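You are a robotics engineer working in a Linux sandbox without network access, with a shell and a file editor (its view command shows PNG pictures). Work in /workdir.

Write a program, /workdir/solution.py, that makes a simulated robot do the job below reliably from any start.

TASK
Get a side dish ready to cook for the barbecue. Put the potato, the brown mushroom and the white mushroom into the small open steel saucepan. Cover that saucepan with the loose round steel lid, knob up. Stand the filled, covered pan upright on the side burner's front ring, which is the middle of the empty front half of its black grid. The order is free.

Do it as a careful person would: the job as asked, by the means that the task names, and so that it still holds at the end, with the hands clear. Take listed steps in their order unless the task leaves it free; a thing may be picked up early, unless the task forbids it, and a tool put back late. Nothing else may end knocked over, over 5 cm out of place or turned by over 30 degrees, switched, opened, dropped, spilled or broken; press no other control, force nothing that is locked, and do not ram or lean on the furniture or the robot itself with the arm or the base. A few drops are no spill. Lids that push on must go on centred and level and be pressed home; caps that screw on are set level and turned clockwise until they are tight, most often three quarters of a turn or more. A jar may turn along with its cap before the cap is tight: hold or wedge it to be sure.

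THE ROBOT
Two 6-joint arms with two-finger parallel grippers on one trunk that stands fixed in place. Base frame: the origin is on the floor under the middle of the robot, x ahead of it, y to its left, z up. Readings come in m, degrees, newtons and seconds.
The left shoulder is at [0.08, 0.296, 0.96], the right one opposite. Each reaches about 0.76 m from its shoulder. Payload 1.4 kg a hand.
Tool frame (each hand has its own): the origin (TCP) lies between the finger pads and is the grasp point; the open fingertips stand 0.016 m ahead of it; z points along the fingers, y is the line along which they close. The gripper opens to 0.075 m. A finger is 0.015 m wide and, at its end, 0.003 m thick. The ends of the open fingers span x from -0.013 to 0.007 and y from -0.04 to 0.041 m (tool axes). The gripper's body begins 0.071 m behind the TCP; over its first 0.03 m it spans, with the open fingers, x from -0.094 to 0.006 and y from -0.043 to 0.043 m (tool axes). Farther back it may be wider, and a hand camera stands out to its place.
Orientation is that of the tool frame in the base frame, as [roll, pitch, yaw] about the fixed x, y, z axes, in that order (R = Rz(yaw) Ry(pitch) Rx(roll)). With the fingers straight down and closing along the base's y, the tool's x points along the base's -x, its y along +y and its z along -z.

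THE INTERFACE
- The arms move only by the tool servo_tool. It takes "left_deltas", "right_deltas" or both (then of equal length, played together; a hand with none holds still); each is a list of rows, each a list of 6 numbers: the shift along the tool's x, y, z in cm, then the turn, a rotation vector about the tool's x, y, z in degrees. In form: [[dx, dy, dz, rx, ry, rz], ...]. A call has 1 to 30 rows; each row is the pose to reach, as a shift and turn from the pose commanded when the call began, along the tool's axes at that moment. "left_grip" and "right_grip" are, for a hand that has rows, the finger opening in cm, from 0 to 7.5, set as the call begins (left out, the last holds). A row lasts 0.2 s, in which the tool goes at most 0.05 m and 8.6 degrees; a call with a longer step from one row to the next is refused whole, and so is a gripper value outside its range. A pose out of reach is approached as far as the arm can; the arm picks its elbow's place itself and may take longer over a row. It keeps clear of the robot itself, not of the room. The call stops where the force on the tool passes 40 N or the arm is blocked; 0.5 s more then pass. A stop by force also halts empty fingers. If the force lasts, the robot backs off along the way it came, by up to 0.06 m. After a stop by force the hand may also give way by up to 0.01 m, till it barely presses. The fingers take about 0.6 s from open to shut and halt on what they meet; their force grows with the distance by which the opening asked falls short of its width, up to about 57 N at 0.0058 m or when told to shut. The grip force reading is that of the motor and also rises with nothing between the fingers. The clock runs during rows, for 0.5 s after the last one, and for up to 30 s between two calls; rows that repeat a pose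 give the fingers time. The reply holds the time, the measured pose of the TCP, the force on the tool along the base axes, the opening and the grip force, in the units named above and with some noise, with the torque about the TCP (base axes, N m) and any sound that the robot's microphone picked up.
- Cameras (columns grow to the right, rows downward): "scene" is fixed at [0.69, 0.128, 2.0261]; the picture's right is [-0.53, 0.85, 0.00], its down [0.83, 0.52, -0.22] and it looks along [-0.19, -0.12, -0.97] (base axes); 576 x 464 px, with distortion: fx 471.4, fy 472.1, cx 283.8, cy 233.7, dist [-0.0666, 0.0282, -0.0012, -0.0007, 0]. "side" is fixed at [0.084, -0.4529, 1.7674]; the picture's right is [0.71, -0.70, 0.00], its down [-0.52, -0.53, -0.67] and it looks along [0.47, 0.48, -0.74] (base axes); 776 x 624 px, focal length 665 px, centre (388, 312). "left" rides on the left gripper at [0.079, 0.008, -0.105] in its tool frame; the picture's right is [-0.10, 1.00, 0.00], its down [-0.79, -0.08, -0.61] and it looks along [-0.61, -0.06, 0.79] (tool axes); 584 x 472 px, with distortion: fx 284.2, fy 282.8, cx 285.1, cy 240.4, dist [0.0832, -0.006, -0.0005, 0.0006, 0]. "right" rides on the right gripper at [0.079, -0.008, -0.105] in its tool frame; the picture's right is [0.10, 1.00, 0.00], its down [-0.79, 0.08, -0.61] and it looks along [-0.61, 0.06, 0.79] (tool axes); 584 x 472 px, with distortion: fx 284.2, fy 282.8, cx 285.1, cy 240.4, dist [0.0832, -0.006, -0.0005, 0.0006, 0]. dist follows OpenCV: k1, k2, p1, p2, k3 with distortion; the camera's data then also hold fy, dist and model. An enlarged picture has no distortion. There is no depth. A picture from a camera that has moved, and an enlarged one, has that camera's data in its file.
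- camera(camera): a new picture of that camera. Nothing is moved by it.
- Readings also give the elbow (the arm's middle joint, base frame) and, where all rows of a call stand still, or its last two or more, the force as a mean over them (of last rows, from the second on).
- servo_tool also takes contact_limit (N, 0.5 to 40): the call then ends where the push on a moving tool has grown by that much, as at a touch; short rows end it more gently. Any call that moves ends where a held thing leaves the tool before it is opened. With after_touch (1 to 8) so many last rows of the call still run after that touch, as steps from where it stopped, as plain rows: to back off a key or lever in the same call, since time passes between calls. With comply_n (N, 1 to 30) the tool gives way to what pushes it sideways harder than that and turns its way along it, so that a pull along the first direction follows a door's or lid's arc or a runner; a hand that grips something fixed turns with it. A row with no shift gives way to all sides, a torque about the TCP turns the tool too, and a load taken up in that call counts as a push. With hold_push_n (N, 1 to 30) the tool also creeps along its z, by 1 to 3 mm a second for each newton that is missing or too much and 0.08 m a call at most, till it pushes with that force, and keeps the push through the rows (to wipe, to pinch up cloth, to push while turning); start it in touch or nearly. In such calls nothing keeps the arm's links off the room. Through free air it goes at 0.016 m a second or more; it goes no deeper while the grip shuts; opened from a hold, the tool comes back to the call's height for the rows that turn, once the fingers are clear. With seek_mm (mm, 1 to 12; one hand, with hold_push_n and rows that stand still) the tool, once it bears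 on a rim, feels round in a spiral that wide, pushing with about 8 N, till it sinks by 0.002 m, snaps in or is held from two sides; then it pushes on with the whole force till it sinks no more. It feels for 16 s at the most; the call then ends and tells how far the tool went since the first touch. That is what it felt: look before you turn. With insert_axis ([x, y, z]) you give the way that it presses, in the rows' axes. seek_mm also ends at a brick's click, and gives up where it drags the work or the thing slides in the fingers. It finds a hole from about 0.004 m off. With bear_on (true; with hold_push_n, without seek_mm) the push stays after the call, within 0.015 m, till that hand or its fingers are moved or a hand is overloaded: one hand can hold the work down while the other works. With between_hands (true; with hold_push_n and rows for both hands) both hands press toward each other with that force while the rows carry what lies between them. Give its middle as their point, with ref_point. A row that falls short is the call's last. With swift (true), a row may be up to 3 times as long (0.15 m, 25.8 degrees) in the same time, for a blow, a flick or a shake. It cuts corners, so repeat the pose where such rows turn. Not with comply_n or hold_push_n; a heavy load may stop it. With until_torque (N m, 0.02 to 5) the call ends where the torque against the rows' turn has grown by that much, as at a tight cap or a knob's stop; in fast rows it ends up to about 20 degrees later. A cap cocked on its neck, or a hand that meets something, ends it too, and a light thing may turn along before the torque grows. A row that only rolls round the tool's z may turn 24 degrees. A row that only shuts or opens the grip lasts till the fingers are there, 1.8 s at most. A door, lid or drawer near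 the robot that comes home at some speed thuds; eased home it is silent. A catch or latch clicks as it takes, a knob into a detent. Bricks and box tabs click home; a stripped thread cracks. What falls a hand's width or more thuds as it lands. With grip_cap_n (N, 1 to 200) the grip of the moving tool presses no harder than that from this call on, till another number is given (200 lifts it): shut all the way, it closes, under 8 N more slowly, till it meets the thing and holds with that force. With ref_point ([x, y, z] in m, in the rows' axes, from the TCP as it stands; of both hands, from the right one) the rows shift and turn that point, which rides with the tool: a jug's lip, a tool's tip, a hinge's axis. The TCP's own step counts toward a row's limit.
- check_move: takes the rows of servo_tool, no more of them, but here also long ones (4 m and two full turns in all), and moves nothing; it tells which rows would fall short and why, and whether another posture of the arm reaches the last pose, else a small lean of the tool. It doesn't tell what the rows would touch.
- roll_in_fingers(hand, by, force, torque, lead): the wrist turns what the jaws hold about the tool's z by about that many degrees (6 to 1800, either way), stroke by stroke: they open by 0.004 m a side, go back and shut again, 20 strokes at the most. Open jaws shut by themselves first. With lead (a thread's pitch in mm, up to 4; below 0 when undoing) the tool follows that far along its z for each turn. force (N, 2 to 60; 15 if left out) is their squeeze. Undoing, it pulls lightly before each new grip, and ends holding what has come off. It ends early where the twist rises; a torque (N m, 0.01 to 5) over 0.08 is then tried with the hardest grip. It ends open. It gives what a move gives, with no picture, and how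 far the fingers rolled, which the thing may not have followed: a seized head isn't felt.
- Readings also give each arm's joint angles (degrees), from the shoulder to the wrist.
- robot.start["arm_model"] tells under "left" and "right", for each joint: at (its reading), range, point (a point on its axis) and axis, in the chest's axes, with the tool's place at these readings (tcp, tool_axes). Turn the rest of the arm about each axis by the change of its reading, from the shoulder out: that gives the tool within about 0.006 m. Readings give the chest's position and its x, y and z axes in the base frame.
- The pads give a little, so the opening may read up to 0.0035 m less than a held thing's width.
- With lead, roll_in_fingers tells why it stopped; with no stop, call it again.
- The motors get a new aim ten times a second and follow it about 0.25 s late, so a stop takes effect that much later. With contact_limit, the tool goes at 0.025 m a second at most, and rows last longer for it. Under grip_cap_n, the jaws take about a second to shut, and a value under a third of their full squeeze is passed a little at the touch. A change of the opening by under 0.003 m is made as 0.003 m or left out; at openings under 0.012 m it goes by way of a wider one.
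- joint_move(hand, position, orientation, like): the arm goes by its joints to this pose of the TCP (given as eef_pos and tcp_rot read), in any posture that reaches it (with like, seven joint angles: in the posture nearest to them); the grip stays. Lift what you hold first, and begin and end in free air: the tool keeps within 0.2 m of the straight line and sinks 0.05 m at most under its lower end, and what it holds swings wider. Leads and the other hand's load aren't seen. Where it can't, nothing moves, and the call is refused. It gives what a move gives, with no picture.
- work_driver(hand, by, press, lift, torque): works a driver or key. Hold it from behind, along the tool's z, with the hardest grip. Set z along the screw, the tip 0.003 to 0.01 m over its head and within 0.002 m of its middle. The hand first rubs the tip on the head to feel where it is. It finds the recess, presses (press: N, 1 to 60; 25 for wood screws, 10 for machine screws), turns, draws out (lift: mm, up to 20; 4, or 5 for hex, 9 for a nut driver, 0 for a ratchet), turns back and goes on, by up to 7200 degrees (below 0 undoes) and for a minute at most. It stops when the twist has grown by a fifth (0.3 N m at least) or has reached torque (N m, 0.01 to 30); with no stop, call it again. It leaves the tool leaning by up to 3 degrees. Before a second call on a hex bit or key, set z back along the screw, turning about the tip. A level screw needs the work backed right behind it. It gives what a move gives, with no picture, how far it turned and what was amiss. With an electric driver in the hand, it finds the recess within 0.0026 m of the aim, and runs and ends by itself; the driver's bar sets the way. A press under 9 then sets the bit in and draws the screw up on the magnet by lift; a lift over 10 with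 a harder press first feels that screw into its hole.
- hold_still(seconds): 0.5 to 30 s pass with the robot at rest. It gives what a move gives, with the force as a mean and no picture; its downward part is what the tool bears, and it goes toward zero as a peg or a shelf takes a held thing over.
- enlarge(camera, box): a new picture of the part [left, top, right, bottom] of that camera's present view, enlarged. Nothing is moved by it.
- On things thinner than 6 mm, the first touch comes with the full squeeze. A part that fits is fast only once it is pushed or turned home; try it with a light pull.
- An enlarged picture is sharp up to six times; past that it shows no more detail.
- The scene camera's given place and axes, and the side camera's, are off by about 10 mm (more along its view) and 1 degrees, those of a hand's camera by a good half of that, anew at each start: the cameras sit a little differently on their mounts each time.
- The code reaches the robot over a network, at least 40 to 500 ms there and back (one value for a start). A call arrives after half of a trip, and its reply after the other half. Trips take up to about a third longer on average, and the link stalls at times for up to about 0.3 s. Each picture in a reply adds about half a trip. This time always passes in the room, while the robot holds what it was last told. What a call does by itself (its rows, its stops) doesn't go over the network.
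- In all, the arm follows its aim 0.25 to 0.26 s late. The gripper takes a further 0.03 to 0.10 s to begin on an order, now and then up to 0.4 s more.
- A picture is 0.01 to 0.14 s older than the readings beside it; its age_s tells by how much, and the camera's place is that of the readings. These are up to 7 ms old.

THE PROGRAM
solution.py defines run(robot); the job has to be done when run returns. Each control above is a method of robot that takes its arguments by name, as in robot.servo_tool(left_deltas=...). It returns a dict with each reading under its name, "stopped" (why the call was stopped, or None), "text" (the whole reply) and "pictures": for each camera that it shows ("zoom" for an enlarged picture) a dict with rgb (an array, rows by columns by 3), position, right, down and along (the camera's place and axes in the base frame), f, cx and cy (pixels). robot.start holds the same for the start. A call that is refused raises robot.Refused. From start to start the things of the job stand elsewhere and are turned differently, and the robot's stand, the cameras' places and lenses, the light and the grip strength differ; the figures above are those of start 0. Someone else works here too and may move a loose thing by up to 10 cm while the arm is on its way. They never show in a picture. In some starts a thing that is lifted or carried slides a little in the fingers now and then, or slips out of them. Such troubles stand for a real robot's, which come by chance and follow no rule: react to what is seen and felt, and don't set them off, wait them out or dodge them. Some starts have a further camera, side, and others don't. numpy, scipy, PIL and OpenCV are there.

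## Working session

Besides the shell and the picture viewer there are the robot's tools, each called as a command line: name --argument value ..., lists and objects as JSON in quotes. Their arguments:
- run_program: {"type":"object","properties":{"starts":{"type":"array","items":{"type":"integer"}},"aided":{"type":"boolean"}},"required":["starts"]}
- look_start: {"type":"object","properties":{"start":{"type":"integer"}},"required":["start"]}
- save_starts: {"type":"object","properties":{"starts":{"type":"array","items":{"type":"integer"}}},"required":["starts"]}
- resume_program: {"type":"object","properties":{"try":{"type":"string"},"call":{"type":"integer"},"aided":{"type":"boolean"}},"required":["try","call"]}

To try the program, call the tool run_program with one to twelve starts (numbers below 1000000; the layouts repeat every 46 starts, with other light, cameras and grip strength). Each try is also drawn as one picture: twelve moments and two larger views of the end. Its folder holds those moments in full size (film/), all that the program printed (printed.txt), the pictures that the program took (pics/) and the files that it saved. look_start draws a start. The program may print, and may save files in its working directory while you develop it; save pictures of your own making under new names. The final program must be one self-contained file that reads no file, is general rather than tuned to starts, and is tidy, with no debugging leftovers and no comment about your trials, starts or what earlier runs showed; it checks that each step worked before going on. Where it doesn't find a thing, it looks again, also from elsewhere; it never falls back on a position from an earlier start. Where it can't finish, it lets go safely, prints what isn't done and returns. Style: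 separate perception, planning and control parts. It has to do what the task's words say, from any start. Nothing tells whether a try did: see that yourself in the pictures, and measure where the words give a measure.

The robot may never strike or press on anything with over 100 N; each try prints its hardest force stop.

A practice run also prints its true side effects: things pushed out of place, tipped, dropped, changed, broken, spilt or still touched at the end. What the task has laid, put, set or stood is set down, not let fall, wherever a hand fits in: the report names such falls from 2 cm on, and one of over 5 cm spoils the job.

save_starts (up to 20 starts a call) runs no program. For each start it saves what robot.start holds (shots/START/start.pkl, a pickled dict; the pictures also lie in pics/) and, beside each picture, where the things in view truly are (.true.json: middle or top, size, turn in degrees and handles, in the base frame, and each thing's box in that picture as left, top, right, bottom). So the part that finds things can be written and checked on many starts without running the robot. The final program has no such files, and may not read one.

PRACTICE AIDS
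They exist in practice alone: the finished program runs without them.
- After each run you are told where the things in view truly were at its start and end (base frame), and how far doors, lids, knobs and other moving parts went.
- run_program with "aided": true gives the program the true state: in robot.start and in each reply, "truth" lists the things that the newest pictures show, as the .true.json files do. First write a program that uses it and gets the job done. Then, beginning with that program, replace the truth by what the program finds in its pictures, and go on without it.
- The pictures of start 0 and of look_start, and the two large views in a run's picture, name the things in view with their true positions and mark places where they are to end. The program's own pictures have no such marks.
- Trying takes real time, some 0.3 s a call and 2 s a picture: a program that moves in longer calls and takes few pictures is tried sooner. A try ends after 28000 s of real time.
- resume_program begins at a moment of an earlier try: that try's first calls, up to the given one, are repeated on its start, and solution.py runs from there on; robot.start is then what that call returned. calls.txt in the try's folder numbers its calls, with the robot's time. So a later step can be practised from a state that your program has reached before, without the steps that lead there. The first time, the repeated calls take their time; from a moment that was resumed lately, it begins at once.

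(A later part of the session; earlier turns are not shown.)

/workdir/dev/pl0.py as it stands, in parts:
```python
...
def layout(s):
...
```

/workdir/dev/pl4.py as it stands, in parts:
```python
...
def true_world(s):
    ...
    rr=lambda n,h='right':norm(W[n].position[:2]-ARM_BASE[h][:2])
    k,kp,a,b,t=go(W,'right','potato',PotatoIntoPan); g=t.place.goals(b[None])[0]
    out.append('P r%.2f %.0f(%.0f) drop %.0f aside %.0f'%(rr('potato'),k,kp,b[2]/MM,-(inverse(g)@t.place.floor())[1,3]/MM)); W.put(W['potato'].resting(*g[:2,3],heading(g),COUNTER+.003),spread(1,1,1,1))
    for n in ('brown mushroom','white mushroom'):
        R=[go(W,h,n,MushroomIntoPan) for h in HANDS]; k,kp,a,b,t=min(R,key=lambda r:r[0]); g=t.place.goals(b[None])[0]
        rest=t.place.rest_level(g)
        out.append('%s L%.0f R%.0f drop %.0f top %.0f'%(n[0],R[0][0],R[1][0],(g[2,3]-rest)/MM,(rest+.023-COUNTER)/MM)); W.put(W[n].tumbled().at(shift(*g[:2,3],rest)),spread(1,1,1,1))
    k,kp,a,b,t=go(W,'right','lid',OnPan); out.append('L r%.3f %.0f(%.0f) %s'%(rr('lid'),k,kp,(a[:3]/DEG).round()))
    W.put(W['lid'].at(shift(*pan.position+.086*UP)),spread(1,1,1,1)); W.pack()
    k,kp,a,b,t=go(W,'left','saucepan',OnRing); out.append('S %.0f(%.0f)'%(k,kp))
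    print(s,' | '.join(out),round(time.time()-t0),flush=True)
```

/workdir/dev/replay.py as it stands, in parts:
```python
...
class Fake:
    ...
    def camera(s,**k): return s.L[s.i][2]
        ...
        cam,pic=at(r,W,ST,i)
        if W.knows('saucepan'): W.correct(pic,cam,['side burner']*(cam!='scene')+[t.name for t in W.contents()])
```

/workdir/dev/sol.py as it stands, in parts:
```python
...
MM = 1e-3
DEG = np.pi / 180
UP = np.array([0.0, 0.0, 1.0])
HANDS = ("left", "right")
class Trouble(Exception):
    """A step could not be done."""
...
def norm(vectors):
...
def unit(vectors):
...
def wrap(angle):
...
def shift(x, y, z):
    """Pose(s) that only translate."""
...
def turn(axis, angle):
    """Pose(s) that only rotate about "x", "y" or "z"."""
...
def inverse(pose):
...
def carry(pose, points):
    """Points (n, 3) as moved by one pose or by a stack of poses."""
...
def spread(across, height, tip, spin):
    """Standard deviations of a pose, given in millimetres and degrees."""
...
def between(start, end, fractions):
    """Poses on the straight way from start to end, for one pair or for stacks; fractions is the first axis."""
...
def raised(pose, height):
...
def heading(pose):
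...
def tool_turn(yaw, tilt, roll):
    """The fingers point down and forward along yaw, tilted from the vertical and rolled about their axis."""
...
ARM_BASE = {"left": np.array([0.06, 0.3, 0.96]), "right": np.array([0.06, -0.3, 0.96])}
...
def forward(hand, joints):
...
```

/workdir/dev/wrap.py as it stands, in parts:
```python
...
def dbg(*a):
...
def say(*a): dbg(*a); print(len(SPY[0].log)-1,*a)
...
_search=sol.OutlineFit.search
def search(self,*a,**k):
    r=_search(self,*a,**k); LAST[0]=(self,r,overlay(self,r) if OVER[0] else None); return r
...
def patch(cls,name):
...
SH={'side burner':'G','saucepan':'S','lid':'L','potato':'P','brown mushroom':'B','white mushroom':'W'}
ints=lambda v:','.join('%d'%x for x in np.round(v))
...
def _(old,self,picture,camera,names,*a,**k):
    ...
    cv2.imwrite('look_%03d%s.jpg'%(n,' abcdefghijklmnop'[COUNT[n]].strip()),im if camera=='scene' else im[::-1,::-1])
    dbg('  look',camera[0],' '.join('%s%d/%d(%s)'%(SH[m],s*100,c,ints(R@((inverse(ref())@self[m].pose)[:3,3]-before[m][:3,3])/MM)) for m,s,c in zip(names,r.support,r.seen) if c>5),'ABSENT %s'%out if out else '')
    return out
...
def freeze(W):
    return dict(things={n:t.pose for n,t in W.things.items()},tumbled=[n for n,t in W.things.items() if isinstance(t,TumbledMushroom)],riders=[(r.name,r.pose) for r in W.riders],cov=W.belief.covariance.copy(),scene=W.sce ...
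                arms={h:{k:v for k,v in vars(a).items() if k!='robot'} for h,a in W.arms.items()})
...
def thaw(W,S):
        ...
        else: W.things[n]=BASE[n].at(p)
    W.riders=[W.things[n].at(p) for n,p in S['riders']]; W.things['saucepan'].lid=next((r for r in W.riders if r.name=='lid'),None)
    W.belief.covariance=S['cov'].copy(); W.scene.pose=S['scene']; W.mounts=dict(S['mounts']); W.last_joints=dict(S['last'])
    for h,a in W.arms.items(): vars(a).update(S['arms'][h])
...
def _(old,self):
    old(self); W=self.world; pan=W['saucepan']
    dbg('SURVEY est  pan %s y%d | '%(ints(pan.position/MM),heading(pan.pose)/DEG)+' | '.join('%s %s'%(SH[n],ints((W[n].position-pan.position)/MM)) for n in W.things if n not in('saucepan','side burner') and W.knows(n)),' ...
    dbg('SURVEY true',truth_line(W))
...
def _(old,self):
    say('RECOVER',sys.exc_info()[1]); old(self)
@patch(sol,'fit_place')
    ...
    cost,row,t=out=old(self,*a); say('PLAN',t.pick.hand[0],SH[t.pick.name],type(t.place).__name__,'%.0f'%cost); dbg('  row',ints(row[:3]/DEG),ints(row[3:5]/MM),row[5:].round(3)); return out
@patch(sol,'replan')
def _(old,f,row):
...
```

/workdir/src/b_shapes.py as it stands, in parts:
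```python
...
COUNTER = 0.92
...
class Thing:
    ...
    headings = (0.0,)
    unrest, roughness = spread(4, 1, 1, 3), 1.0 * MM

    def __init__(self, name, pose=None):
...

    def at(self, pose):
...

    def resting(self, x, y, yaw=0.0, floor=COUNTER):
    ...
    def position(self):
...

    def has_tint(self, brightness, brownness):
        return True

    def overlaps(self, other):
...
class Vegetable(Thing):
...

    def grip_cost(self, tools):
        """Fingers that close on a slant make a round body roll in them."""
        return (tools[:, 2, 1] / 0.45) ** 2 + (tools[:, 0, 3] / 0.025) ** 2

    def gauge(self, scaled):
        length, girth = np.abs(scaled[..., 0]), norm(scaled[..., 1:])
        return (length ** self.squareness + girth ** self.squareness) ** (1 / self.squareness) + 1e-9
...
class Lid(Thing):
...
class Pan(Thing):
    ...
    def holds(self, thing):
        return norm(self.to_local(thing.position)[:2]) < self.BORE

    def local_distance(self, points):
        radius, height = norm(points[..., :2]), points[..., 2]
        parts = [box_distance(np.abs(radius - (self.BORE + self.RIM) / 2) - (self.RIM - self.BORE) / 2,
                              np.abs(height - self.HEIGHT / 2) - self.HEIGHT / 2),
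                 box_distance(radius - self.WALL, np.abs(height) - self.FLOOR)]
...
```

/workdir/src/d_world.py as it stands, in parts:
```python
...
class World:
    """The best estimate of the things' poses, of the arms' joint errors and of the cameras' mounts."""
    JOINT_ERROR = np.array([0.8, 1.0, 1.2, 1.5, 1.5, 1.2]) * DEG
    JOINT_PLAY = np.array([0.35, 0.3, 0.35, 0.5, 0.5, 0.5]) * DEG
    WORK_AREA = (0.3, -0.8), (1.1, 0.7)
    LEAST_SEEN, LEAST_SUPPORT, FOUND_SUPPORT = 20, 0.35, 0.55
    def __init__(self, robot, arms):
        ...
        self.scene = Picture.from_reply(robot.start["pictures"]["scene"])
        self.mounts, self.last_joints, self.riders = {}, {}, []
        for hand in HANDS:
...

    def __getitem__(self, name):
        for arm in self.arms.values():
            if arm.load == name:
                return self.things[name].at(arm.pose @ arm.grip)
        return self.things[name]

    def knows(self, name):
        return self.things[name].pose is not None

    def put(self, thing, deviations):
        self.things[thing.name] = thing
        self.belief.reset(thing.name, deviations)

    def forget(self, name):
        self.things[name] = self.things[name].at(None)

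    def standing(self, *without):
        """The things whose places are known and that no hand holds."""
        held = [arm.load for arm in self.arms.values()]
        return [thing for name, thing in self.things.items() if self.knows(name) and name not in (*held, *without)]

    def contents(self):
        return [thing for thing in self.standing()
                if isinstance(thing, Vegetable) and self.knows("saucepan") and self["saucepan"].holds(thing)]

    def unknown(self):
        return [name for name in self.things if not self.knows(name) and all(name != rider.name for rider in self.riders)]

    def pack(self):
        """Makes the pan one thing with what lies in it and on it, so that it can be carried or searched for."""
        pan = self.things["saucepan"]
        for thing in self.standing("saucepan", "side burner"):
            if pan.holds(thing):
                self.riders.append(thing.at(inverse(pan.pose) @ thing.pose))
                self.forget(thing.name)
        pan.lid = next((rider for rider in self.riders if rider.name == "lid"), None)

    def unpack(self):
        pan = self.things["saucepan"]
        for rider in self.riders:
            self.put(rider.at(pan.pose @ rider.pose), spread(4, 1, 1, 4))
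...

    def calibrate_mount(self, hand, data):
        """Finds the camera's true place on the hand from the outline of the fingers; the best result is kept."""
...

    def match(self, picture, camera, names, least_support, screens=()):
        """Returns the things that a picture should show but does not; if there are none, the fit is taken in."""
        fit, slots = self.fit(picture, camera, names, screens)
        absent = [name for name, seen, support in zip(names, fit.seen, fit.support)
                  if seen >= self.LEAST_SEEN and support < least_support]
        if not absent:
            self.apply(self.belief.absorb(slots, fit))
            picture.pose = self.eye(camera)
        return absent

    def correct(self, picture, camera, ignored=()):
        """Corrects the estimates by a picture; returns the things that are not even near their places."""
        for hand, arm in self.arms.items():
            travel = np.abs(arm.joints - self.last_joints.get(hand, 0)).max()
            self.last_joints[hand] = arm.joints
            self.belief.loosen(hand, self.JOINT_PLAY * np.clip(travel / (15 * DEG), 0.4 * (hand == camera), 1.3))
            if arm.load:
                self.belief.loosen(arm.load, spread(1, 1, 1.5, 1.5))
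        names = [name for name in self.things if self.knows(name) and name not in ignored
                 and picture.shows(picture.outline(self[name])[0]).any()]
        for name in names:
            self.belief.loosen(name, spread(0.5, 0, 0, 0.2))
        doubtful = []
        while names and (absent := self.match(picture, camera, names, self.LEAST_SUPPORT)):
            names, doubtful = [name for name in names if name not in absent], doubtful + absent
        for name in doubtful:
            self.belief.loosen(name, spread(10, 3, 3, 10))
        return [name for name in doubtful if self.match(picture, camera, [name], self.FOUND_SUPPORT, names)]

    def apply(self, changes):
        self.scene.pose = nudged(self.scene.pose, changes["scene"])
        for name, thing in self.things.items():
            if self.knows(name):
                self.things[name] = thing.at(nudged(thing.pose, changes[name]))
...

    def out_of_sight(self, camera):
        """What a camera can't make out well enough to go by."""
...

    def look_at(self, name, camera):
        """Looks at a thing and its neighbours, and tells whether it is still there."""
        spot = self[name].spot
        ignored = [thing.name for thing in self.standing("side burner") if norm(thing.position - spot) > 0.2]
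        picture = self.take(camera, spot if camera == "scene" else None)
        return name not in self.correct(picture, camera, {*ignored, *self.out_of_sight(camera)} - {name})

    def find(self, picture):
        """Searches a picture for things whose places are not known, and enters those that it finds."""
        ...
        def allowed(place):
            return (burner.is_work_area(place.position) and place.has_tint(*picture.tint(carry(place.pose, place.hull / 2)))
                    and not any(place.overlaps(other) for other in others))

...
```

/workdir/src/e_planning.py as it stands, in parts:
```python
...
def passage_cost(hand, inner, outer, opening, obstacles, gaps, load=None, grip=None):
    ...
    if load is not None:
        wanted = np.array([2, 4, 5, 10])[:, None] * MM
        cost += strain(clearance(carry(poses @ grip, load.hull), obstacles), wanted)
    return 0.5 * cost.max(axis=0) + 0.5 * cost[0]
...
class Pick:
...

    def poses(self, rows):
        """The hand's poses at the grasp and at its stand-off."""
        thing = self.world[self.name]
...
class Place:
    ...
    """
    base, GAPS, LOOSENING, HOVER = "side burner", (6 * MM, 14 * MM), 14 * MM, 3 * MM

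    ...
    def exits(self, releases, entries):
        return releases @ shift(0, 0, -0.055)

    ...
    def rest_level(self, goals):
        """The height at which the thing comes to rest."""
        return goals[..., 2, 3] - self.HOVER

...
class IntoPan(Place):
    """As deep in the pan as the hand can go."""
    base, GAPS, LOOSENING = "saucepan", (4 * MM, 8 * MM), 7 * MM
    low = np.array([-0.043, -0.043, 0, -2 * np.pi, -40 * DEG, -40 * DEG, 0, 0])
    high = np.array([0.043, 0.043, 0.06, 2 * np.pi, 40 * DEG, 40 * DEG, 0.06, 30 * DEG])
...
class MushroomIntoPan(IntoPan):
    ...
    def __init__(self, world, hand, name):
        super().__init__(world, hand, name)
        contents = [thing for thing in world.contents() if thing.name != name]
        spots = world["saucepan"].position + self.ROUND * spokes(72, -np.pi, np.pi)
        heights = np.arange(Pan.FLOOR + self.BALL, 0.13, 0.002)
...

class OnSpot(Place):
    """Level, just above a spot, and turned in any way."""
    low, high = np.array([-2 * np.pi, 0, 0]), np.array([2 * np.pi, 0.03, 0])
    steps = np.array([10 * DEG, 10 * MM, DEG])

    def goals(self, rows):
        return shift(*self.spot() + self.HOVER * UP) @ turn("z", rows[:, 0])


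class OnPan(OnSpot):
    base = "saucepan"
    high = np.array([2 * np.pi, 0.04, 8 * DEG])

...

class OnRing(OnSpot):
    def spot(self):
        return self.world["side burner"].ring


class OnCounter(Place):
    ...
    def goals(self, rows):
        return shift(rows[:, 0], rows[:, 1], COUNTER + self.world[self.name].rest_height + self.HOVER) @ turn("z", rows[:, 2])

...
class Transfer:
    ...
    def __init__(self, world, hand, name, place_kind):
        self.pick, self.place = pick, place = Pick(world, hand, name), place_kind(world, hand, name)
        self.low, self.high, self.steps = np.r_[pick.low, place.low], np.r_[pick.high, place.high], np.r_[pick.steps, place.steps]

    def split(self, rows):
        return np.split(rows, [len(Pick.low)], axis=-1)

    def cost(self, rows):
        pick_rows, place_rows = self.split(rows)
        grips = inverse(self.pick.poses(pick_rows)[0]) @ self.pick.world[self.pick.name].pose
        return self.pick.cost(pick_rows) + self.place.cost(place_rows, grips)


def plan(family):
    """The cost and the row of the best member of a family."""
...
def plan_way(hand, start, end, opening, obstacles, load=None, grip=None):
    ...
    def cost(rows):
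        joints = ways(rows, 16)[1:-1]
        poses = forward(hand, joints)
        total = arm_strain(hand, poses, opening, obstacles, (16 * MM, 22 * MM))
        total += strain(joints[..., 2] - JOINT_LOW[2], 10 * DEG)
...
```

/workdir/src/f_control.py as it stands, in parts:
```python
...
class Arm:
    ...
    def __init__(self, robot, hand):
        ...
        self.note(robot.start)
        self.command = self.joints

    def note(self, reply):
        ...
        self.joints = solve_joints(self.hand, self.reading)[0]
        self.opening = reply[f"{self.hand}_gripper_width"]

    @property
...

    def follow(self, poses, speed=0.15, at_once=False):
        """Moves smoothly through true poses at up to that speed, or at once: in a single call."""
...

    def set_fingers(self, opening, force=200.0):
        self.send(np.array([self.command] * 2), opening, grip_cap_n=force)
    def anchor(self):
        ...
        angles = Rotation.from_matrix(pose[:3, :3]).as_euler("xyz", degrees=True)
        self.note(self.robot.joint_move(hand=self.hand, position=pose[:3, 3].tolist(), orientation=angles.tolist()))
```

```bash
cd /workdir; cp -r src /tmp/src_before_014; python3 - <<'E'
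def sub(path, pairs):
    s=open(path).read()
    for a,b in pairs:
        assert s.count(a)==1,(path,a,s.count(a))
        s=s.replace(a,b)
    open(path,'w').write(s)

sub('src/b_shapes.py',[
('''    def grip_cost(self, tools):
        return (tools[:, 2, 1] / 0.25) ** 2
''','''    def grip_cost(self, tools):
        return (tools[:, 2, 1] / 0.25) ** 2

    def overlaps(self, other):
        return super().overlaps(other) and self.position[2] < other.position[2] + Pan.HEIGHT / 2
'''),
('''        return norm(self.to_local(thing.position)[:2]) < self.BORE
''','''        return norm(self.to_local(thing.position)[:2]) < self.BORE

    def is_closed_by(self, lid):
        offset = lid.position - self.position - self.HEIGHT * UP
        return norm(offset[:2]) < 6.5 * MM and abs(offset[2]) < 15 * MM
'''),
])
s=open('src/d_world.py').read()
a=s.index('    def __getitem__'); b=s.index('    def calibrate_mount')
s=s[:a]+'''    def __getitem__(self, name):
        if name in self.riders:
            return self.things[name].at(self["saucepan"].pose @ self.riders[name])
        for arm in self.arms.values():
            if arm.load == name:
                return self.things[name].at(arm.pose @ arm.grip)
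        return self.things[name]

    def knows(self, name):
        """Whether a thing has a known place of its own."""
        return self.things[name].pose is not None

    def unknown(self):
        return [name for name in self.things if not self.knows(name) and name not in self.riders]

    def is_standing(self, name):
        return self.knows(name) and all(arm.load != name for arm in self.arms.values())

    def contents(self):
        return [self[name] for name in self.riders if name != "lid"]

    def standing(self, *without):
        """The things whose places are known and that no hand holds."""
        names = [name for name in self.things if self.is_standing(name) and name not in without]
        return [self[name] for name in names] + (self.contents() if "saucepan" in names else [])

    def floor_under(self, thing):
        """The level at which a thing would come to rest if it were let go."""
        if thing.name != "saucepan" and self.knows("saucepan") and self["saucepan"].holds(thing):
            return self["saucepan"].position[2] + (Pan.HEIGHT if thing.name == "lid" else Pan.FLOOR)
        return self["side burner"].floor_under(thing.position)

    def put(self, thing, deviations):
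        self.forget(thing.name)
        self.things[thing.name] = thing
        self.belief.reset(thing.name, deviations)

    def forget(self, name):
        self.things[name] = self.things[name].at(None)
        self.riders.pop(name, None)
        if name == "lid":
            self.things["saucepan"].lid = None

    def stow(self, thing):
        """From now on the thing goes wherever the pan goes."""
        self.forget(thing.name)
        self.riders[thing.name] = inverse(self["saucepan"].pose) @ thing.pose
        if thing.name == "lid":
            self.things["saucepan"].lid = thing.at(self.riders["lid"])

    def stow_vegetables(self):
        for name, thing in list(self.things.items()):
            if isinstance(thing, Vegetable) and self.is_standing(name) and self["saucepan"].holds(thing):
                self.stow(thing)

'''+s[b:]
a=s.index('    def match(self'); b=s.index('    def apply')
s=s[:a]+'''    def match(self, picture, camera, names, least_support, screens=()):
        """Tells of each thing in good view whether it is near its place; if all are, the fit is taken in."""
        fit, slots = self.fit(picture, camera, names, screens)
        verdicts = {name: bool(support >= least_support)
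                    for name, seen, support in zip(names, fit.seen, fit.support) if seen >= self.LEAST_SEEN}
        if all(verdicts.values()):
            self.apply(self.belief.absorb(slots, fit))
            picture.pose = self.eye(camera)
        return verdicts

    def correct(self, picture, camera, names, sought):
        """Corrects the estimates by a picture and gives the verdicts; sought things get a second, wider search."""
        for hand, arm in self.arms.items():
            travel = np.abs(arm.joints - self.last_joints.get(hand, 0)).max()
            self.last_joints[hand] = arm.joints
            self.belief.loosen(hand, self.JOINT_PLAY * np.clip(travel / (15 * DEG), 0.4 * (hand == camera), 1.3))
            if arm.load:
                self.belief.loosen(arm.load, self[arm.load].creep)
        names = [name for name in names if self.knows(name) and picture.shows(picture.outline(self[name])[0]).any()]
        for name in names:
            self.belief.loosen(name, spread(0.5, 0, 0, 0.2))
        verdicts, doubtful = {}, []
        while names and not all((verdicts := self.match(picture, camera, names, self.LEAST_SUPPORT)).values()):
            doubtful += [name for name in verdicts if not verdicts[name]]
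            names = [name for name in names if name not in doubtful]
        for name in doubtful:
            verdicts[name] = False
            if name in sought:
                self.belief.loosen(name, spread(10, 3, 3, 10))
                verdicts.update(self.match(picture, camera, [name], self.FOUND_SUPPORT, names))
        return verdicts

'''+s[b:]
a=s.index('    def out_of_sight'); b=s.index('    def find(')
s=s[:a]+'''    def look_at(self, name, camera):
        """Looks at a thing and its neighbours. Tells whether it is still there, or None if it is out of sight."""
        spot = self[name].spot
        names = [other for other in self.things if self.knows(other)
                 and (camera == "scene" if other == "side burner" else norm(self[other].position - spot) < 0.2)]
        return self.correct(self.take(camera, spot if camera == "scene" else None), camera, names, [name]).get(name)

'''+s[b:]
a=s.index('    def search(self')
s=s[:a]+'''    def search(self, camera):
        """Checks the known things in a new picture and searches it for the others."""
        picture, names = self.take(camera), list(self.things)
        if camera == "scene":
            for name, there in self.correct(picture, camera, names, names).items():
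                if not there and name != "side burner" and self.is_standing(name):
                    self.forget(name)
        if self.unknown():
            self.find(picture)
            if not self.knows("saucepan") and "lid" in self.riders:
                self.forget("lid")
                self.find(picture)
            self.correct(picture, camera, names if camera == "scene" else names[1:], names)

    def inspect_pan(self):
        """Looks closely from above, to see how the lid sits on the pan or else what lies in it."""
        if "lid" in self.riders:
            self.put(self["lid"], spread(3, 1, 1, 3))
        covered = self.is_standing("lid") and self["saucepan"].holds(self["lid"])
        expected = [] if covered else self.contents()
        for thing in expected:
            self.put(thing, thing.unrest)
        picture, names = self.take("scene", self["saucepan"].position), list(self.things)
        verdicts = self.correct(picture, "scene", names, names)
        unseen = [thing for thing in expected if verdicts.get(thing.name) is False]
        if covered and any(thing.brown and thing.shows_in(picture) for thing in self.contents()):
            self.forget("lid")
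        elif covered and self["saucepan"].is_closed_by(self["lid"]):
            self.stow(self["lid"])
        for thing in unseen:
            self.forget(thing.name)
        if self.unknown():
            self.find(self.take("scene"))
        for thing in unseen:
            if not self.knows(thing.name):
                self.stow(thing)
        self.stow_vegetables()
'''
s=s.replace("self.mounts, self.last_joints, self.riders = {}, {}, []","self.mounts, self.last_joints, self.riders = {}, {}, {}")
s=s.replace('''    """The best estimate of the things' poses, of the arms' joint errors and of the cameras' mounts."""''','''    """The best estimate of the things' poses, of the arms' joint errors and of the cameras' mounts.

    Riders are the things in the pan and the lid that closes it; their poses are kept in the pan's frame.
    """''')
s=s.replace('''            return (burner.is_work_area(place.position) and place.has_tint(*picture.tint(carry(place.pose, place.hull / 2)))
''','''            return (burner.is_work_area(place.position) and place.shows_in(picture)
''')
open('src/d_world.py','w').write(s)
sub('src/b_shapes.py',[
('''    def has_tint(self, brightness, brownness):
        return True
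''','''    def shows_in(self, picture):
        """Whether a picture has the thing's colour at its place."""
        return True
'''),
('''    def has_tint(self, brightness, brownness):
        return brownness''','''    def shows_in(self, picture):
        brightness, brownness = picture.tint(carry(self.pose, self.hull / 2))
        return brownness'''),
('''    unrest, roughness = spread(4, 1, 1, 3), 1.0 * MM
''','''    unrest, creep, roughness = spread(4, 1, 1, 3), spread(1, 1, 1.5, 1.5), 1.0 * MM
'''),
])

sub('src/e_planning.py',[
('''    def poses(self, rows):
        """The hand's poses at the grasp and at its stand-off."""''','''    def poses(self, rows):
        """The hand's poses at the thing and at the stand-off from which it comes."""'''),
('''class OnSpot(Place):
    """Level, just above a spot, and turned in any way."""
    low, high = np.array([-2 * np.pi, 0, 0]), np.array([2 * np.pi, 0.03, 0])
    steps = np.array([10 * DEG, 10 * MM, DEG])

    def goals(self, rows):
        return shift(*self.spot() + self.HOVER * UP) @ turn("z", rows[:, 0])
''','''class OnSpot(Place):
    """Level on a spot, and turned as little as the arm allows."""
    low, high = np.array([-2 * np.pi, 0, 0]), np.array([2 * np.pi, 0.03, 0])
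    steps = np.array([10 * DEG, 10 * MM, DEG])

    def goals(self, rows):
        return shift(*self.spot()) @ turn("z", rows[:, 0])

    def goal_cost(self, goals):
        return (wrap(heading(goals) - heading(self.world[self.name].pose)) / (120 * DEG)) ** 2
'''),
('''class OnRing(OnSpot):
''','''class OnRing(OnSpot):
    LOOSENING = 32 * MM

'''),
("base, GAPS, LOOSENING, HOVER = \"side burner\", (6 * MM, 14 * MM), 14 * MM, 3 * MM","base, GAPS, LOOSENING = \"side burner\", (6 * MM, 14 * MM), 18 * MM"),
("return releases @ shift(0, 0, -0.055)","return releases @ shift(0, 0, -0.06)"),
("return goals[..., 2, 3] - self.HOVER","return goals[..., 2, 3]"),
("        wanted = np.array([2, 4, 5, 10])[:, None] * MM\n        cost += strain(clearance(carry(poses @ grip, load.hull), obstacles), wanted)",
 "        wanted = np.array([2, 4, 5, 10])[:, None] * MM\n        cost += strain(clearance(carry(raised(poses, 3 * MM) @ grip, load.hull), obstacles), wanted)"),
("        return shift(rows[:, 0], rows[:, 1], COUNTER + self.world[self.name].rest_height + self.HOVER) @ turn(\"z\", rows[:, 2])",
 "        return shift(rows[:, 0], rows[:, 1], COUNTER + self.world[self.name].rest_height) @ turn(\"z\", rows[:, 2])"),
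('''        self.pick, self.place = pick, place = Pick(world, hand, name), place_kind(world, hand, name)
        self.low, self.high, self.steps = np.r_[pick.low, place.low], np.r_[pick.high, place.high], np.r_[pick.steps, place.steps]

    def split(self, rows):
        return np.split(rows, [len(Pick.low)], axis=-1)
''','''        self.pick, self.place = pick, place = Pick(world, hand, name), place_kind(world, hand, name)
        self.world, self.hand, self.name, self.opening = world, hand, name, pick.opening
        self.low, self.high = np.r_[pick.low, place.low], np.r_[pick.high, place.high]
        self.steps = np.r_[pick.steps, place.steps]

    def split(self, rows):
        return np.split(rows, [len(Pick.low)], axis=-1)

    def poses(self, rows):
        return self.pick.poses(self.split(rows)[0])
'''),
("@ self.pick.world[self.pick.name].pose","@ self.world[self.name].pose"),
('''def plan(family):''','''class Slide:
    """A family of ways to draw the lid nearer, with the shut fingertips pressed on its knob."""
    name, opening, TIP, WANTED_RADIUS, GAPS = "lid", 0.0, np.array([2, 0, 16]) * MM, 0.63, (6 * MM, 14 * MM)
    low, high = np.array([-130, 50, -100, -45]) * DEG, np.array([130, 80, 100, 45]) * DEG
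    steps = np.array([8, 4, 5, 5]) * DEG

    def __init__(self, world, hand):
        self.world, self.hand = world, hand

    def poses(self, rows):
        yaw, tilt, roll, _ = rows.T
        touches = shift(*self.world["lid"].position + 0.04 * UP) @ tool_turn(yaw, tilt, roll) @ shift(*-self.TIP)
        return touches, drawn_back(self.hand, touches, 0.025, 0.035)

    def pulls(self, rows):
        ray = (self.world["lid"].position - ARM_BASE[self.hand]) * [1, 1, 0]
        length = max(norm(ray) - self.WANTED_RADIUS, 0.03)
        return shift(*(turn("z", rows[:, 3])[:, :3, :3] @ unit(ray) * -length).T)

    def cost(self, rows):
        (touches, stand_offs), pulls = self.poses(rows), self.pulls(rows)
        lid, others = self.world["lid"], self.world.standing("lid")
        manner = ((np.abs(rows[:, 2]) - 90 * DEG) / (15 * DEG)) ** 2 + ((rows[:, 1] - 68 * DEG) / (10 * DEG)) ** 2
        room = clearance(carry(pulls @ lid.pose, lid.hull), self.world.standing("lid", "side burner"))
        return (manner + (rows[:, 3] / (30 * DEG)) ** 2 + strain(room, 0.02)
                + passage_cost(self.hand, touches, stand_offs, self.opening, others, self.GAPS)
                + arm_strain(self.hand, pulls @ touches, self.opening, others, self.GAPS))


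def plan(family):'''),
('''        joints = ways(rows, 16)[1:-1]
        poses = forward(hand, joints)
        total = arm_strain(hand, poses, opening, obstacles, (16 * MM, 22 * MM))''','''        joints = ways(rows, 26)[1:-1]
        poses = forward(hand, joints)
        total = arm_strain(hand, poses, opening, obstacles, (20 * MM, 24 * MM))'''),
])

sub('src/f_control.py',[
('''        self.opening = reply[f"{self.hand}_gripper_width"]
''','''        self.opening, self.posture = reply[f"{self.hand}_gripper_width"], reply[f"{self.hand}_joint angles"]
'''),
('''            self.command = self.joints
            raise Trouble(f"the {self.hand} arm was stopped")''','''            self.bias = np.zeros(6)
            self.command = self.commands_for(self.pose)
            self.anchor()
            raise Trouble(f"the {self.hand} arm was stopped")'''),
('''    def set_fingers(''','''    def relax(self):
        """Takes away all push and pull, so that the hand stays where it is when it opens."""
        self.weight, self.bias = 0.0, np.zeros(6)
        self.move(self.pose, 0.03)

    def set_fingers('''),
('''        self.note(self.robot.joint_move(hand=self.hand, position=pose[:3, 3].tolist(), orientation=angles.tolist()))''',
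'''        try:
            self.note(self.robot.joint_move(hand=self.hand, position=pose[:3, 3].tolist(),
                                            orientation=angles.tolist(), like=list(self.posture)))
        except self.robot.Refused:
            self.command = self.joints'''),
])
E
cat > src/g_job.py <<'E'


class Worker:
    """One hand at work: it takes things up and sets them down, guided by the cameras."""
    LOOKOUT = np.array([0, -20, 90, 82, 0, 0]) * DEG
    WORST_COST, HEAVY, PRESS = 150, 5.0, 4.0

    def __init__(self, world, hand):
        self.world, self.hand, self.arm = world, hand, world.arms[hand]
        self.way_out, self.opening = None, Gripper.WIDE
        self.awake = self.at_rest = self.alarmed = False

    def get_ready(self):
        if not self.awake:
            self.wake()
        elif not self.at_rest:
            self.recover()

    def wake(self):
        """Brings the hand up to its lookout and calibrates its camera."""
        arm, world = self.arm, self.world
        world.calibrate_mount(self.hand, world.robot.start["pictures"][self.hand])
        if arm.pose[2, 3] < 0.97:
            arm.move(drawn_back(self.hand, arm.pose, 0.02, 0.985 - arm.pose[2, 3]), 0.12)
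        self.park()
        world.calibrate_mount(self.hand, world.robot.camera(camera=self.hand)["pictures"][self.hand])
        self.awake = True

    def way(self, start, end):
        arm, world = self.arm, self.world
        load = world.things.get(arm.load)
        return plan_way(self.hand, start, end, round(arm.opening, 2), world.standing(), load, arm.grip)[1]

    def park(self, swing=0.0):
        self.arm.bias, self.way_out, self.at_rest = np.zeros(6), None, False
        self.arm.follow(self.way(self.arm.pose, forward(self.hand, self.LOOKOUT + [swing, 0, 0, 0, 0, 0])))
        self.arm.anchor()
        self.at_rest = True

    def step_aside(self, angle):
        """Swings the arm outward about its base, so that it hides other things and sees other things."""
        arm, swing = self.arm, angle if self.hand == "left" else -angle
        if not arm.load:
            self.park(swing)
        elif arm.weight < self.HEAVY:
            base = shift(*ARM_BASE[self.hand])
            high = lifted(self.hand, arm.pose, 0.01, max(COUNTER + 0.19 - arm.pose[2, 3], 0))
            arm.move(high)
            arm.follow(base @ turn("z", np.linspace(0, swing, 12)) @ inverse(base) @ high)

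    def watch(self, name, overhead=False):
        """Corrects the estimates round a thing. A doubt of the hand's camera alone is heeded once."""
        close = self.world.look_at(name, self.hand) if name != "side burner" else None
        above = self.world.look_at(name, "scene") if overhead or close is False else None
        if above is False or close is False and above is None and not self.alarmed:
            self.alarmed = True
            raise Trouble(f"the {name} is not where it was")

    def revise(self, family, row):
        cost, row = replan(family, row)
        if cost > self.WORST_COST:
            raise Trouble(f"the {family.name} cannot be moved as planned")
        return row

    def go(self, pose, speed=0.05):
        self.arm.move(pose, speed)
        self.arm.settle(pose)

    def holds(self, name):
        return 0.68 < self.arm.opening / self.world[name].width < 1.25

    def approach(self, family, row):
        """Brings the hand to the thing in stages, with a look after each; returns the revised row."""
        arm, name = self.arm, family.name

        def stage(fraction):
            target, stand_off = family.poses(row[None])
            return between(stand_off[0], target[0], [fraction])[0]

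        self.opening, self.at_rest = family.opening, False
        arm.set_fingers(self.opening)
        way = self.way(arm.pose, stage(0))
        arm.follow(way[:max(np.argmax(norm(way[:, :3, 3] - way[-1, :3, 3]) < 0.08), 2)])
        self.watch(name, overhead=True)
        row = self.revise(family, row)
        arm.follow(self.way(arm.pose, stage(0)))
        arm.settle(stage(0))
        self.watch(name, overhead=True)
        row = self.revise(family, row)
        self.way_out = stage(0)
        for fraction in (0.5, 1):
            self.go(stage(fraction))
            self.watch(name)
        arm.settle(stage(1))
        return row

    def slide(self, slide, row):
        arm, world = self.arm, self.world
        row = self.approach(slide, row)
        touch, pull = slide.poses(row[None])[0][0], slide.pulls(row[None])[0]
        arm.weight, arm.weight_point = -self.PRESS, slide.TIP
        arm.move(touch, 0.03)
        arm.move(pull @ touch, 0.03)
        world.put(world["lid"].at(shift(*arm.pose[:2, 3] - touch[:2, 3], 0) @ world["lid"].pose), spread(10, 1, 1, 3))
        arm.relax()
        arm.move(raised(arm.pose, 0.04))
        self.park()

    def transfer(self, transfer, row):
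        row = self.approach(transfer, row)
        self.grip(transfer.name)
        self.deliver(transfer.place, transfer.split(row)[1])

    def deliver(self, place, row=None):
        self.at_rest = False
        self.set_down(place, self.carry_to(place, row))
        self.park()
        self.alarmed = False

    def grip(self, name):
        arm, world = self.arm, self.world
        arm.set_fingers(0, world[name].squeeze)
        if not self.holds(name):
            raise Trouble(f"the fingers did not close on the {name}")
        arm.grip, arm.load = inverse(arm.pose) @ world[name].pose, name
        world.belief.reset(name, spread(3, 3, 3, 3))
        world.look_at(name, self.hand)

    def carry_to(self, place, row):
        """Lifts the thing and takes it to the entry of its place; a heavy one without a halt."""
        arm, thing = self.arm, self.world[self.arm.load]
        cost, row = plan(place) if row is None else replan(place, row)
        if cost > 4:
            cost, row = min((cost, row), plan(place), key=lambda option: option[0])
        if cost > self.WORST_COST:
            raise Trouble(f"the {thing.name} cannot be set down as it is held")
        heavy = thing.weight > self.HEAVY
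        clear = lifted(self.hand, arm.pose, 0.005, 0.065 if heavy else 0.035)
        way = self.way(clear, place.poses(row[None])[1][0])
        arm.weight, arm.weight_point = thing.weight, carry(arm.grip, thing.weight_point[None])[0]
        self.way_out = None
        arm.follow(np.vstack([between(arm.pose, clear, np.linspace(0, 0.9, 8)), way]), at_once=heavy)
        return row

    def set_down(self, place, row):
        """Lowers the thing in stages, with a look before each; a heavy one is let go only once it stands."""
        arm, world, name = self.arm, self.world, self.arm.load
        heavy = arm.weight > self.HEAVY

        def stage(fraction):
            release, entry = place.poses(row[None])
            return between(entry[0], release[0], [fraction])[0]

        for fraction in (0, 0.45, 0.75) if heavy else (0, 0.5, 0.85, 1):
            if not self.holds(name):
                raise Trouble(f"the {name} has slipped out")
            self.watch(place.base, overhead=fraction == 0 or not isinstance(place, IntoPan))
            row = self.revise(place, row)
            self.way_out = stage(0)
            self.go(stage(fraction), 0.04)
        self.watch(place.base, overhead=not isinstance(place, IntoPan))
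        if heavy:
            arm.weight, arm.bias = 0.0, np.zeros(6)
            arm.move(stage(1), 0.02)
            arm.relax()
        else:
            arm.settle(stage(1))
        self.way_out = place.exits(arm.pose, stage(0))
        self.opening = max(place.opening, arm.opening + place.LOOSENING)
        self.let_go(place.rest_level(world[name].pose))
        arm.move(self.way_out)

    def let_go(self, level):
        """Opens the fingers; the thing is expected at that level under them."""
        arm, world = self.arm, self.world
        thing = world[arm.load].tumbled()
        arm.load, arm.weight = None, 0.0
        world.put(thing.resting(*thing.position[:2], heading(thing.pose), level - thing.rest_height), thing.unrest)
        if world.knows("saucepan"):
            world.stow_vegetables()
        arm.set_fingers(self.opening)

    def recover(self):
        """After trouble: finds out whether the hand still holds its thing, and backs away."""
        arm, world = self.arm, self.world
        if arm.load:
            thing = world[arm.load]
            arm.set_fingers(0, thing.squeeze)
            if not self.holds(thing.name):
                self.let_go(world.floor_under(thing) + thing.rest_height)
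        else:
            arm.relax()
            arm.set_fingers(self.opening)
        way_out, self.way_out = self.way_out, None
        if way_out is not None:
            arm.move(way_out)
        if not arm.load:
            self.park()
        self.at_rest = True

    def put_away(self):
        """Frees the hand: it sets its thing on the counter, or else lowers it where it is."""
        arm, world = self.arm, self.world
        if arm.load:
            try:
                self.deliver(OnCounter(world, self.hand, arm.load))
            except (Trouble, world.robot.Refused):
                self.recover()
        if arm.load:
            thing = world[arm.load]
            level = world.floor_under(thing) + thing.rest_height
            arm.weight = 0.0
            arm.move(raised(arm.pose, level - thing.position[2]), 0.03)
            self.way_out = arm.pose @ shift(0, 0, -0.06)
            self.let_go(level)
            self.recover()


# ----------------------------------------------------------------------------------------------
# The job
# ----------------------------------------------------------------------------------------------

class Job:
    MOST_STEPS, GOOD_COST, FAIR_COST = 18, 4, 8
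    MUSHROOMS = ("brown mushroom", "white mushroom")

    def __init__(self, robot):
        self.world = World(robot, {hand: Arm(robot, hand) for hand in HANDS})
        self.workers = {hand: Worker(self.world, hand) for hand in HANDS}
        self.troubles = (Trouble, robot.Refused)
        self.easings = {"potato": 1, "lid": 3}

    def survey(self):
        """Finds all things; where one is not found, the arms step aside and the hands' cameras help."""
        world, fresh = self.world, not self.world.knows("side burner")
        for thing in world.standing("side burner"):
            world.belief.loosen(thing.name, spread(2, 0, 0, 2))
        for angle in np.array([0, 25, -20]) * DEG:
            if angle:
                for worker in self.workers.values():
                    worker.step_aside(angle)
            world.search("scene")
            if world.is_standing("saucepan"):
                world.inspect_pan()
            for hand in HANDS:
                if angle and world.unknown():
                    world.search(hand)
            if not world.unknown():
                break
        else:
            raise Trouble("not found: " + ", ".join(world.unknown()))
        if fresh:
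            for hand in HANDS:
                world.look_at("saucepan", hand)

    def open_steps(self):
        """What is not done yet, in order: each thing with the kind of its place."""
        world = self.world
        steps = [("potato", PotatoIntoPan), *((name, MushroomIntoPan) for name in self.MUSHROOMS), ("lid", OnPan)]
        steps = [(name, place_kind) for name, place_kind in steps if name not in world.riders]
        if not world.is_standing("saucepan") or norm(world["saucepan"].position - world["side burner"].ring) > 0.02:
            steps.append(("saucepan", OnRing))
        return steps

    def best_transfer(self, steps):
        """The cost, the row and the family of the best way to do one of some steps; the nearer hand comes first."""
        options = []
        for name, place_kind in steps:
            distances = {hand: norm(self.world[name].position - ARM_BASE[hand]) for hand in HANDS}
            for rank, hand in enumerate(sorted(HANDS, key=distances.get)):
                if (rank == 0 or distances[hand] < 0.8) and all(option[0] > self.GOOD_COST for option in options):
                    transfer = Transfer(self.world, hand, name, place_kind)
                    options.append((*plan(transfer), transfer))
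        return min(options, key=lambda option: option[0])

    def ease(self, name, hand, cost):
        """Slides a far lid nearer, or lays an awkward potato better; tells whether it did."""
        worker = self.workers[hand]
        if not self.easings.get(name) or self.world.floor_under(self.world[name]) > COUNTER:
            return False
        if name == "lid" and cost > self.GOOD_COST:
            family, act = Slide(self.world, hand), worker.slide
        elif name == "potato" and cost > self.FAIR_COST:
            family, act = Transfer(self.world, hand, name, OnCounter), worker.transfer
        else:
            return False
        easing_cost, row = plan(family)
        if easing_cost < cost:
            act(family, row)
            self.easings[name] -= 1
        return easing_cost < cost

    def do_next(self, steps):
        for hand, worker in self.workers.items():
            if worker.arm.load:
                name = worker.arm.load
                return worker.deliver(dict(steps)[name](self.world, hand, name))
        cost, row, transfer = self.best_transfer([step for step in steps if step[1] is steps[0][1]])
        if not self.ease(transfer.name, transfer.hand, cost):
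            if cost > Worker.WORST_COST:
                raise Trouble(f"the {transfer.name} is out of reach")
            self.workers[transfer.hand].transfer(transfer, row)

    def run(self):
        for _ in range(self.MOST_STEPS):
            try:
                for worker in self.workers.values():
                    worker.get_ready()
                self.survey()
                if not self.open_steps():
                    print("Done: the filled and covered saucepan stands on the front ring.")
                    return
                self.do_next(self.open_steps())
            except self.troubles as trouble:
                print(f"Trouble: {trouble}.")
        self.give_up()

    def give_up(self):
        for worker in self.workers.values():
            try:
                worker.get_ready()
                worker.put_away()
            except self.troubles as trouble:
                print(f"Trouble: {trouble}.")
        for name, place_kind in self.open_steps():
            print(f"Not done: the {name} is not {place_kind.words}.")


def run(robot):
    Job(robot).run()
E
python3 - <<'E'
s=open('/workdir/src/e_planning.py').read()
s=s.replace('''    base, GAPS, LOOSENING = "saucepan", (4 * MM, 8 * MM), 7 * MM
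''','''    base, words, GAPS, LOOSENING = "saucepan", "in the saucepan", (4 * MM, 8 * MM), 7 * MM
''').replace('''class OnPan(OnSpot):
    base = "saucepan"
''','''class OnPan(OnSpot):
    base, words = "saucepan", "on the saucepan"
''').replace('''class OnRing(OnSpot):
    LOOSENING = 32 * MM''','''class OnRing(OnSpot):
    words, LOOSENING = "on the front ring", 32 * MM''')
s=s.replace("contents = [thing for thing in world.contents() if thing.name != name]\n","contents = world.contents()\n")
open('/workdir/src/e_planning.py','w').write(s)
s=open('/workdir/src/f_control.py').read()
s=s.replace("def follow(self, poses, speed=0.15,","def follow(self, poses, speed=0.11,")
open('/workdir/src/f_control.py','w').write(s)
s=open('/workdir/dev/wrap.py').read()
s=s.replace("'ABSENT %s'%out if out else '')","'ABSENT %s'%[SH[n] for n in out if not out[n]] if not all(out.values()) else '')")
s=s.replace("riders=[(r.name,r.pose) for r in W.riders]","riders=dict(W.riders)")
s=s.replace("    W.riders=[W.things[n].at(p) for n,p in S['riders']]; W.things['saucepan'].lid=next((r for r in W.riders if r.name=='lid'),None)\n","    W.riders=dict(S['riders']); W.things['saucepan'].lid=W.things['lid'].at(W.riders['lid']) if 'lid' in W.riders else None\n")
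s=s.replace("if n not in('saucepan','side burner') and W.knows(n))","if n not in('saucepan','side burner') and n not in W.unknown())")
s=s.replace("say('RECOVER',sys.exc_info()[1]); old(self)","dbg('RECOVER'); old(self)")
s=s.replace("@patch(sol,'replan')","""@patch(sol.Worker,'slide')
def _(old,self,f,row): say('SLIDE',ints(row/DEG),'%.1f'%f.cost(row[None])[0]); old(self,f,row)
@patch(sol.Worker,'let_go')
def _(old,self,level):
    t=self.world[self.arm.load]; dbg('LETGO',SH[t.name],'fall %.0f'%((t.position[2]-level)/MM)); old(self,level)
sol.print=lambda *a:say(*a)
@patch(sol,'replan')""")
open('/workdir/dev/wrap.py','w').write(s)
s=open('/workdir/dev/replay.py').read()
s=s.replace("W.correct(pic,cam,['side burner']*(cam!='scene')+[t.name for t in W.contents()])","W.correct(pic,cam,list(W.things)[cam!='scene':],list(W.things))")
open('/workdir/dev/replay.py','w').write(s)
s=open('/workdir/dev/pl4.py').read()
s=s.replace("""    k,kp,a,b,t=go(W,'right','potato',PotatoIntoPan); g=t.place.goals(b[None])[0]
""","""    k,kp,a,b,t=go(W,'right','potato',PotatoIntoPan); g=t.place.goals(b[None])[0]
    if k>5:
        k0,d0=k,b[2]; k,kp,a,b,t=go(W,'right','potato',OnCounter); g=t.place.goals(b[None])[0]; out.append('P %.0f drop %.0f TURN %.0f(%.0f) by %s'%(k0,d0/MM,k,kp,((g[:2,3]-W['potato'].position[:2])/MM).round())); W.put(W['potato'].at(g),spread(1,1,1,1))
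        k,kp,a,b,t=go(W,'right','potato',PotatoIntoPan); g=t.place.goals(b[None])[0]
""").replace("W.put(W['potato'].resting(*g[:2,3],heading(g),COUNTER+.003),spread(1,1,1,1))","W.stow(W['potato'].resting(*g[:2,3],heading(g),COUNTER+.003))").replace("W.put(W[n].tumbled().at(shift(*g[:2,3],rest)),spread(1,1,1,1))","W.put(W[n].tumbled().at(shift(*g[:2,3],rest)),spread(1,1,1,1)); W.stow_vegetables()")
s=s.replace("""    W.put(W['lid'].at(shift(*pan.position+.086*UP)),spread(1,1,1,1)); W.pack()
""","""    if k>4: f=Slide(W,'right'); k,row=plan(f); out.append('slide %.1f %s'%(k,(row/DEG).round()))
    W.stow(W['lid'].at(shift(*pan.position+.086*UP)))
""").replace("out.append('S %.0f(%.0f)'%(k,kp))","out.append('S %.0f(%.0f) y%.0f'%(k,kp,wrap(b[0])/DEG))")
open('/workdir/dev/pl4.py','w').write(s)
E
python3 dev/build.py; export OMP_NUM_THREADS=1; (python3 dev/pl4.py 2 3 5 10 14 > /tmp/pl_a.txt 2>&1 &) ; python3 dev/pl4.py 23 25 26 34 1 > /tmp/pl_b.txt 2>&1; sleep 5; cat /tmp/pl_a.txt /tmp/pl_b.txt
```

```text
2 P r0.52 2(1) drop 4 aside -16 | b L6 R5 drop 9 top 73 | w L8 R37 drop 13 top 75 | L r0.610 1(1) [34. 53. -0.] | S 0(0) y-160 52
3 P 8 drop 22 TURN 2(1) by [ 25. -22.] | P r0.61 6(1) drop 19 aside -17 | b L11 R13 drop 16 top 77 | w L12 R72 drop 22 top 77 | L r0.710 25(25) [-3. 62. 23.] | slide 0.0 [ -7.  68. -90.   0.] | S 0(0) y-160 63
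5 P r0.58 4(1) drop 13 aside 16 | b L8 R10 drop 12 top 76 | w L9 R75 drop 13 top 77 | L r0.645 1(1) [31. 54.  0.] | S 0(0) y-155 49
10 P r0.55 5(1) drop 18 aside 23 | b L4 R7 drop 9 top 71 | w L9 R31 drop 16 top 75 | L r0.650 1(1) [-8. 54. -0.] | S 0(0) y-162 49
14 P 5 drop 13 TURN 1(1) by [ 38. -78.] | P r0.58 4(1) drop 14 aside -13 | b L7 R13 drop 9 top 75 | w L11 R66 drop 19 top 77 | L r0.705 14(14) [-1. 60. 18.] | slide 0.0 [-10.  68. -90.   0.] | S 0(0) y-155 57
23 P 19 drop 27 TURN 12(10) by [-98. -70.] | P r0.60 2(1) drop 9 aside 15 | b L15 R13 drop 18 top 76 | w L17 R30 drop 30 top 76 | L r0.747 64(64) [ 11.  72. -62.] | slide 0.0 [-12.  68.  90.  -0.] | S 1(0) y-58 63
25 P 31 drop 33 TURN 31(24) by [-72. -30.] | P r0.57 2(0) drop 10 aside 16 | b L11 R12 drop 15 top 78 | w L12 R29 drop 22 top 76 | L r0.708 18(18) [-7. 61. 19.] | slide 0.0 [  8.  68. -90.  -0.] | S 0(0) y-162 64
26 P 16 drop 35 TURN 3(1) by [  45. -111.] | P r0.60 9(1) drop 27 aside -15 | b L7 R35 drop 12 top 75 | w L9 R193 drop 18 top 75 | L r0.703 11(11) [  8.  60. -18.] | slide 0.0 [ 22.  68. -90.  -0.] | S 0(0) y-148 58
34 P 15 drop 20 TURN 3(2) by [-27. -47.] | P r0.60 13(0) drop 35 aside 20 | b L5 R40 drop 9 top 73 | w L6 R194 drop 9 top 74 | L r0.714 31(31) [ 4. 62. 22.] | slide 0.0 [  8.  68. -90.  -0.] | S 0(0) y-146 59
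1 P r0.41 1(1) drop 5 aside 17 | b L2 R27 drop 4 top 69 | w L13 R47 drop 22 top 73 | L r0.479 1(1) [35. 54. -0.] | S 5(2) y168 40
```

```bash
cd /workdir; cat > /tmp/t.py <<'E'
import sys; sys.path.insert(0,'/workdir/dev')
from pl4 import *
import cProfile,pstats
for s in range(36):
    T=layout(s); p=T['saucepan'].position; print(s,(p[:2]/MM).round(),'R %.0f L %.0f'%tuple(norm(p[:2]-ARM_BASE[h][:2])/MM for h in('right','left')),'pot',(T['potato'].position[:2]/MM).round(),'%.0f'%(heading(T['potato'].pose)/DEG),end=' | ' if s%2==0 else '\n')
W=true_world(26); t=Transfer(W,'right','potato',PotatoIntoPan)
cProfile.run('plan(t)','/tmp/prof'); pstats.Stats('/tmp/prof').sort_stats('tottime').print_stats(14)
E
OMP_NUM_THREADS=1 python3 /tmp/t.py | cut -c1-150
```

```text
0 [532. -63.] R 528 L 595 pot [ 557. -204.] -45 | 1 [532. -71.] R 524 L 600 pot [ 464. -236.] 5
2 [532.   8.] R 563 L 555 pot [ 557. -134.] -45 | 3 [603.   8.] R 624 L 616 pot [ 627. -134.] -45
4 [532.   8.] R 563 L 555 pot [ 581. -171.] 55 | 5 [568.  43.] R 613 L 569 pot [ 613. -139.] 143
6 [497. -28.] R 514 L 546 pot [ 612. -161.] -120 | 7 [497. -28.] R 514 L 546 pot [ 521. -169.] -45
8 [568. -99.] R 546 L 646 pot [ 592. -240.] -45 | 9 [497. -28.] R 514 L 546 pot [ 627. -144.] -17
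10 [568. -28.] R 576 L 604 pot [ 592. -169.] -45 | 11 [603. -63.] R 592 L 653 pot [ 627. -204.] -45
12 [497. -28.] R 514 L 546 pot [ 521. -169.] -45 | 13 [532. -63.] R 528 L 595 pot [ 557. -204.] -45
14 [568.  43.] R 613 L 569 pot [592. -98.] -45 | 15 [532. -63.] R 528 L 595 pot [ 606. -243.] -145
16 [497. -28.] R 514 L 546 pot [ 553. -216.] 67 | 17 [532.   8.] R 563 L 555 pot [ 557. -134.] -45
18 [568. -28.] R 576 L 604 pot [ 592. -169.] -45 | 19 [603. -63.] R 592 L 653 pot [ 627. -204.] -45
20 [497. -28.] R 514 L 546 pot [ 521. -169.] -45 | 21 [568.  43.] R 613 L 569 pot [592. -98.] -45
22 [568. -28.] R 576 L 604 pot [ 592. -169.] -45 | 23 [603. -63.] R 592 L 653 pot [ 757. -158.] -131
24 [568. -99.] R 546 L 646 pot [ 609. -316.] -42 | 25 [568. -28.] R 576 L 604 pot [ 688. -153.] 116
26 [568. 114.] R 655 L 541 pot [592. -28.] -45 | 27 [497. -28.] R 514 L 546 pot [ 521. -169.] -45
28 [497. -28.] R 514 L 546 pot [ 521. -169.] -45 | 29 [568. -28.] R 576 L 604 pot [ 669. -153.] -124
30 [532.   8.] R 563 L 555 pot [ 631. -185.] 145 | 31 [497. -28.] R 514 L 546 pot [ 521. -169.] -45
32 [532. -71.] R 524 L 600 pot [ 449. -188.] -90 | 33 [568. -99.] R 546 L 646 pot [ 592. -240.] -45
34 [568. 114.] R 655 L 541 pot [660. -71.] -95 | 35 [568.  43.] R 613 L 569 pot [ 633. -170.] -38
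Wed Dec 30 09:52:29 2026    /tmp/prof

         598331 function calls (598329 primitive calls) in 8.012 seconds

   Ordered by: internal time
   List reduced from 201 to 14 due to restriction <14>

   ncalls  tottime  percall  cumtime  percall filename:lineno(function)
    27241    2.335    0.000    2.335    0.000 {method 'reduce' of 'numpy.ufunc' objects}
      791    1.401    0.002    6.799    0.009 /workdir/dev/sol.py:514(clearance)
     1582    0.812    0.001    1.393    0.001 /workdir/dev/sol.py:249(segment_distance)
    17297    0.453    0.000    2.652    0.000 /workdir/dev/sol.py:28(norm)
     4181    0.315    0.000    0.321    0.000 /workdir/dev/sol.py:286(to_local)
    24521    0.282    0.000    0.282    0.000 /workdir/dev/sol.py:245(<genexpr>)
      791    0.249    0.000    0.946    0.001 /workdir/dev/sol.py:503(local_distance)
     2034    0.239    0.000    0.246    0.000 /workdir/dev/sol.py:67(carry)
     7119    0.224    0.000    0.720    0.000 /workdir/dev/sol.py:243(box_distance)
     1808    0.152    0.000    0.424    0.000 /workdir/dev/sol.py:340(local_distance)
     7119    0.131    0.000    0.413    0.000 {built-in method builtins.sum}
     5876    0.114    0.000    0.140    0.000 /workdir/dev/sol.py:53(turn)
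      791    0.104    0.000    2.031    0.003 /workdir/dev/sol.py:454(local_distance)
      565    0.085    0.000    0.267    0.000 /workdir/dev/sol.py:129(link_frames)
```

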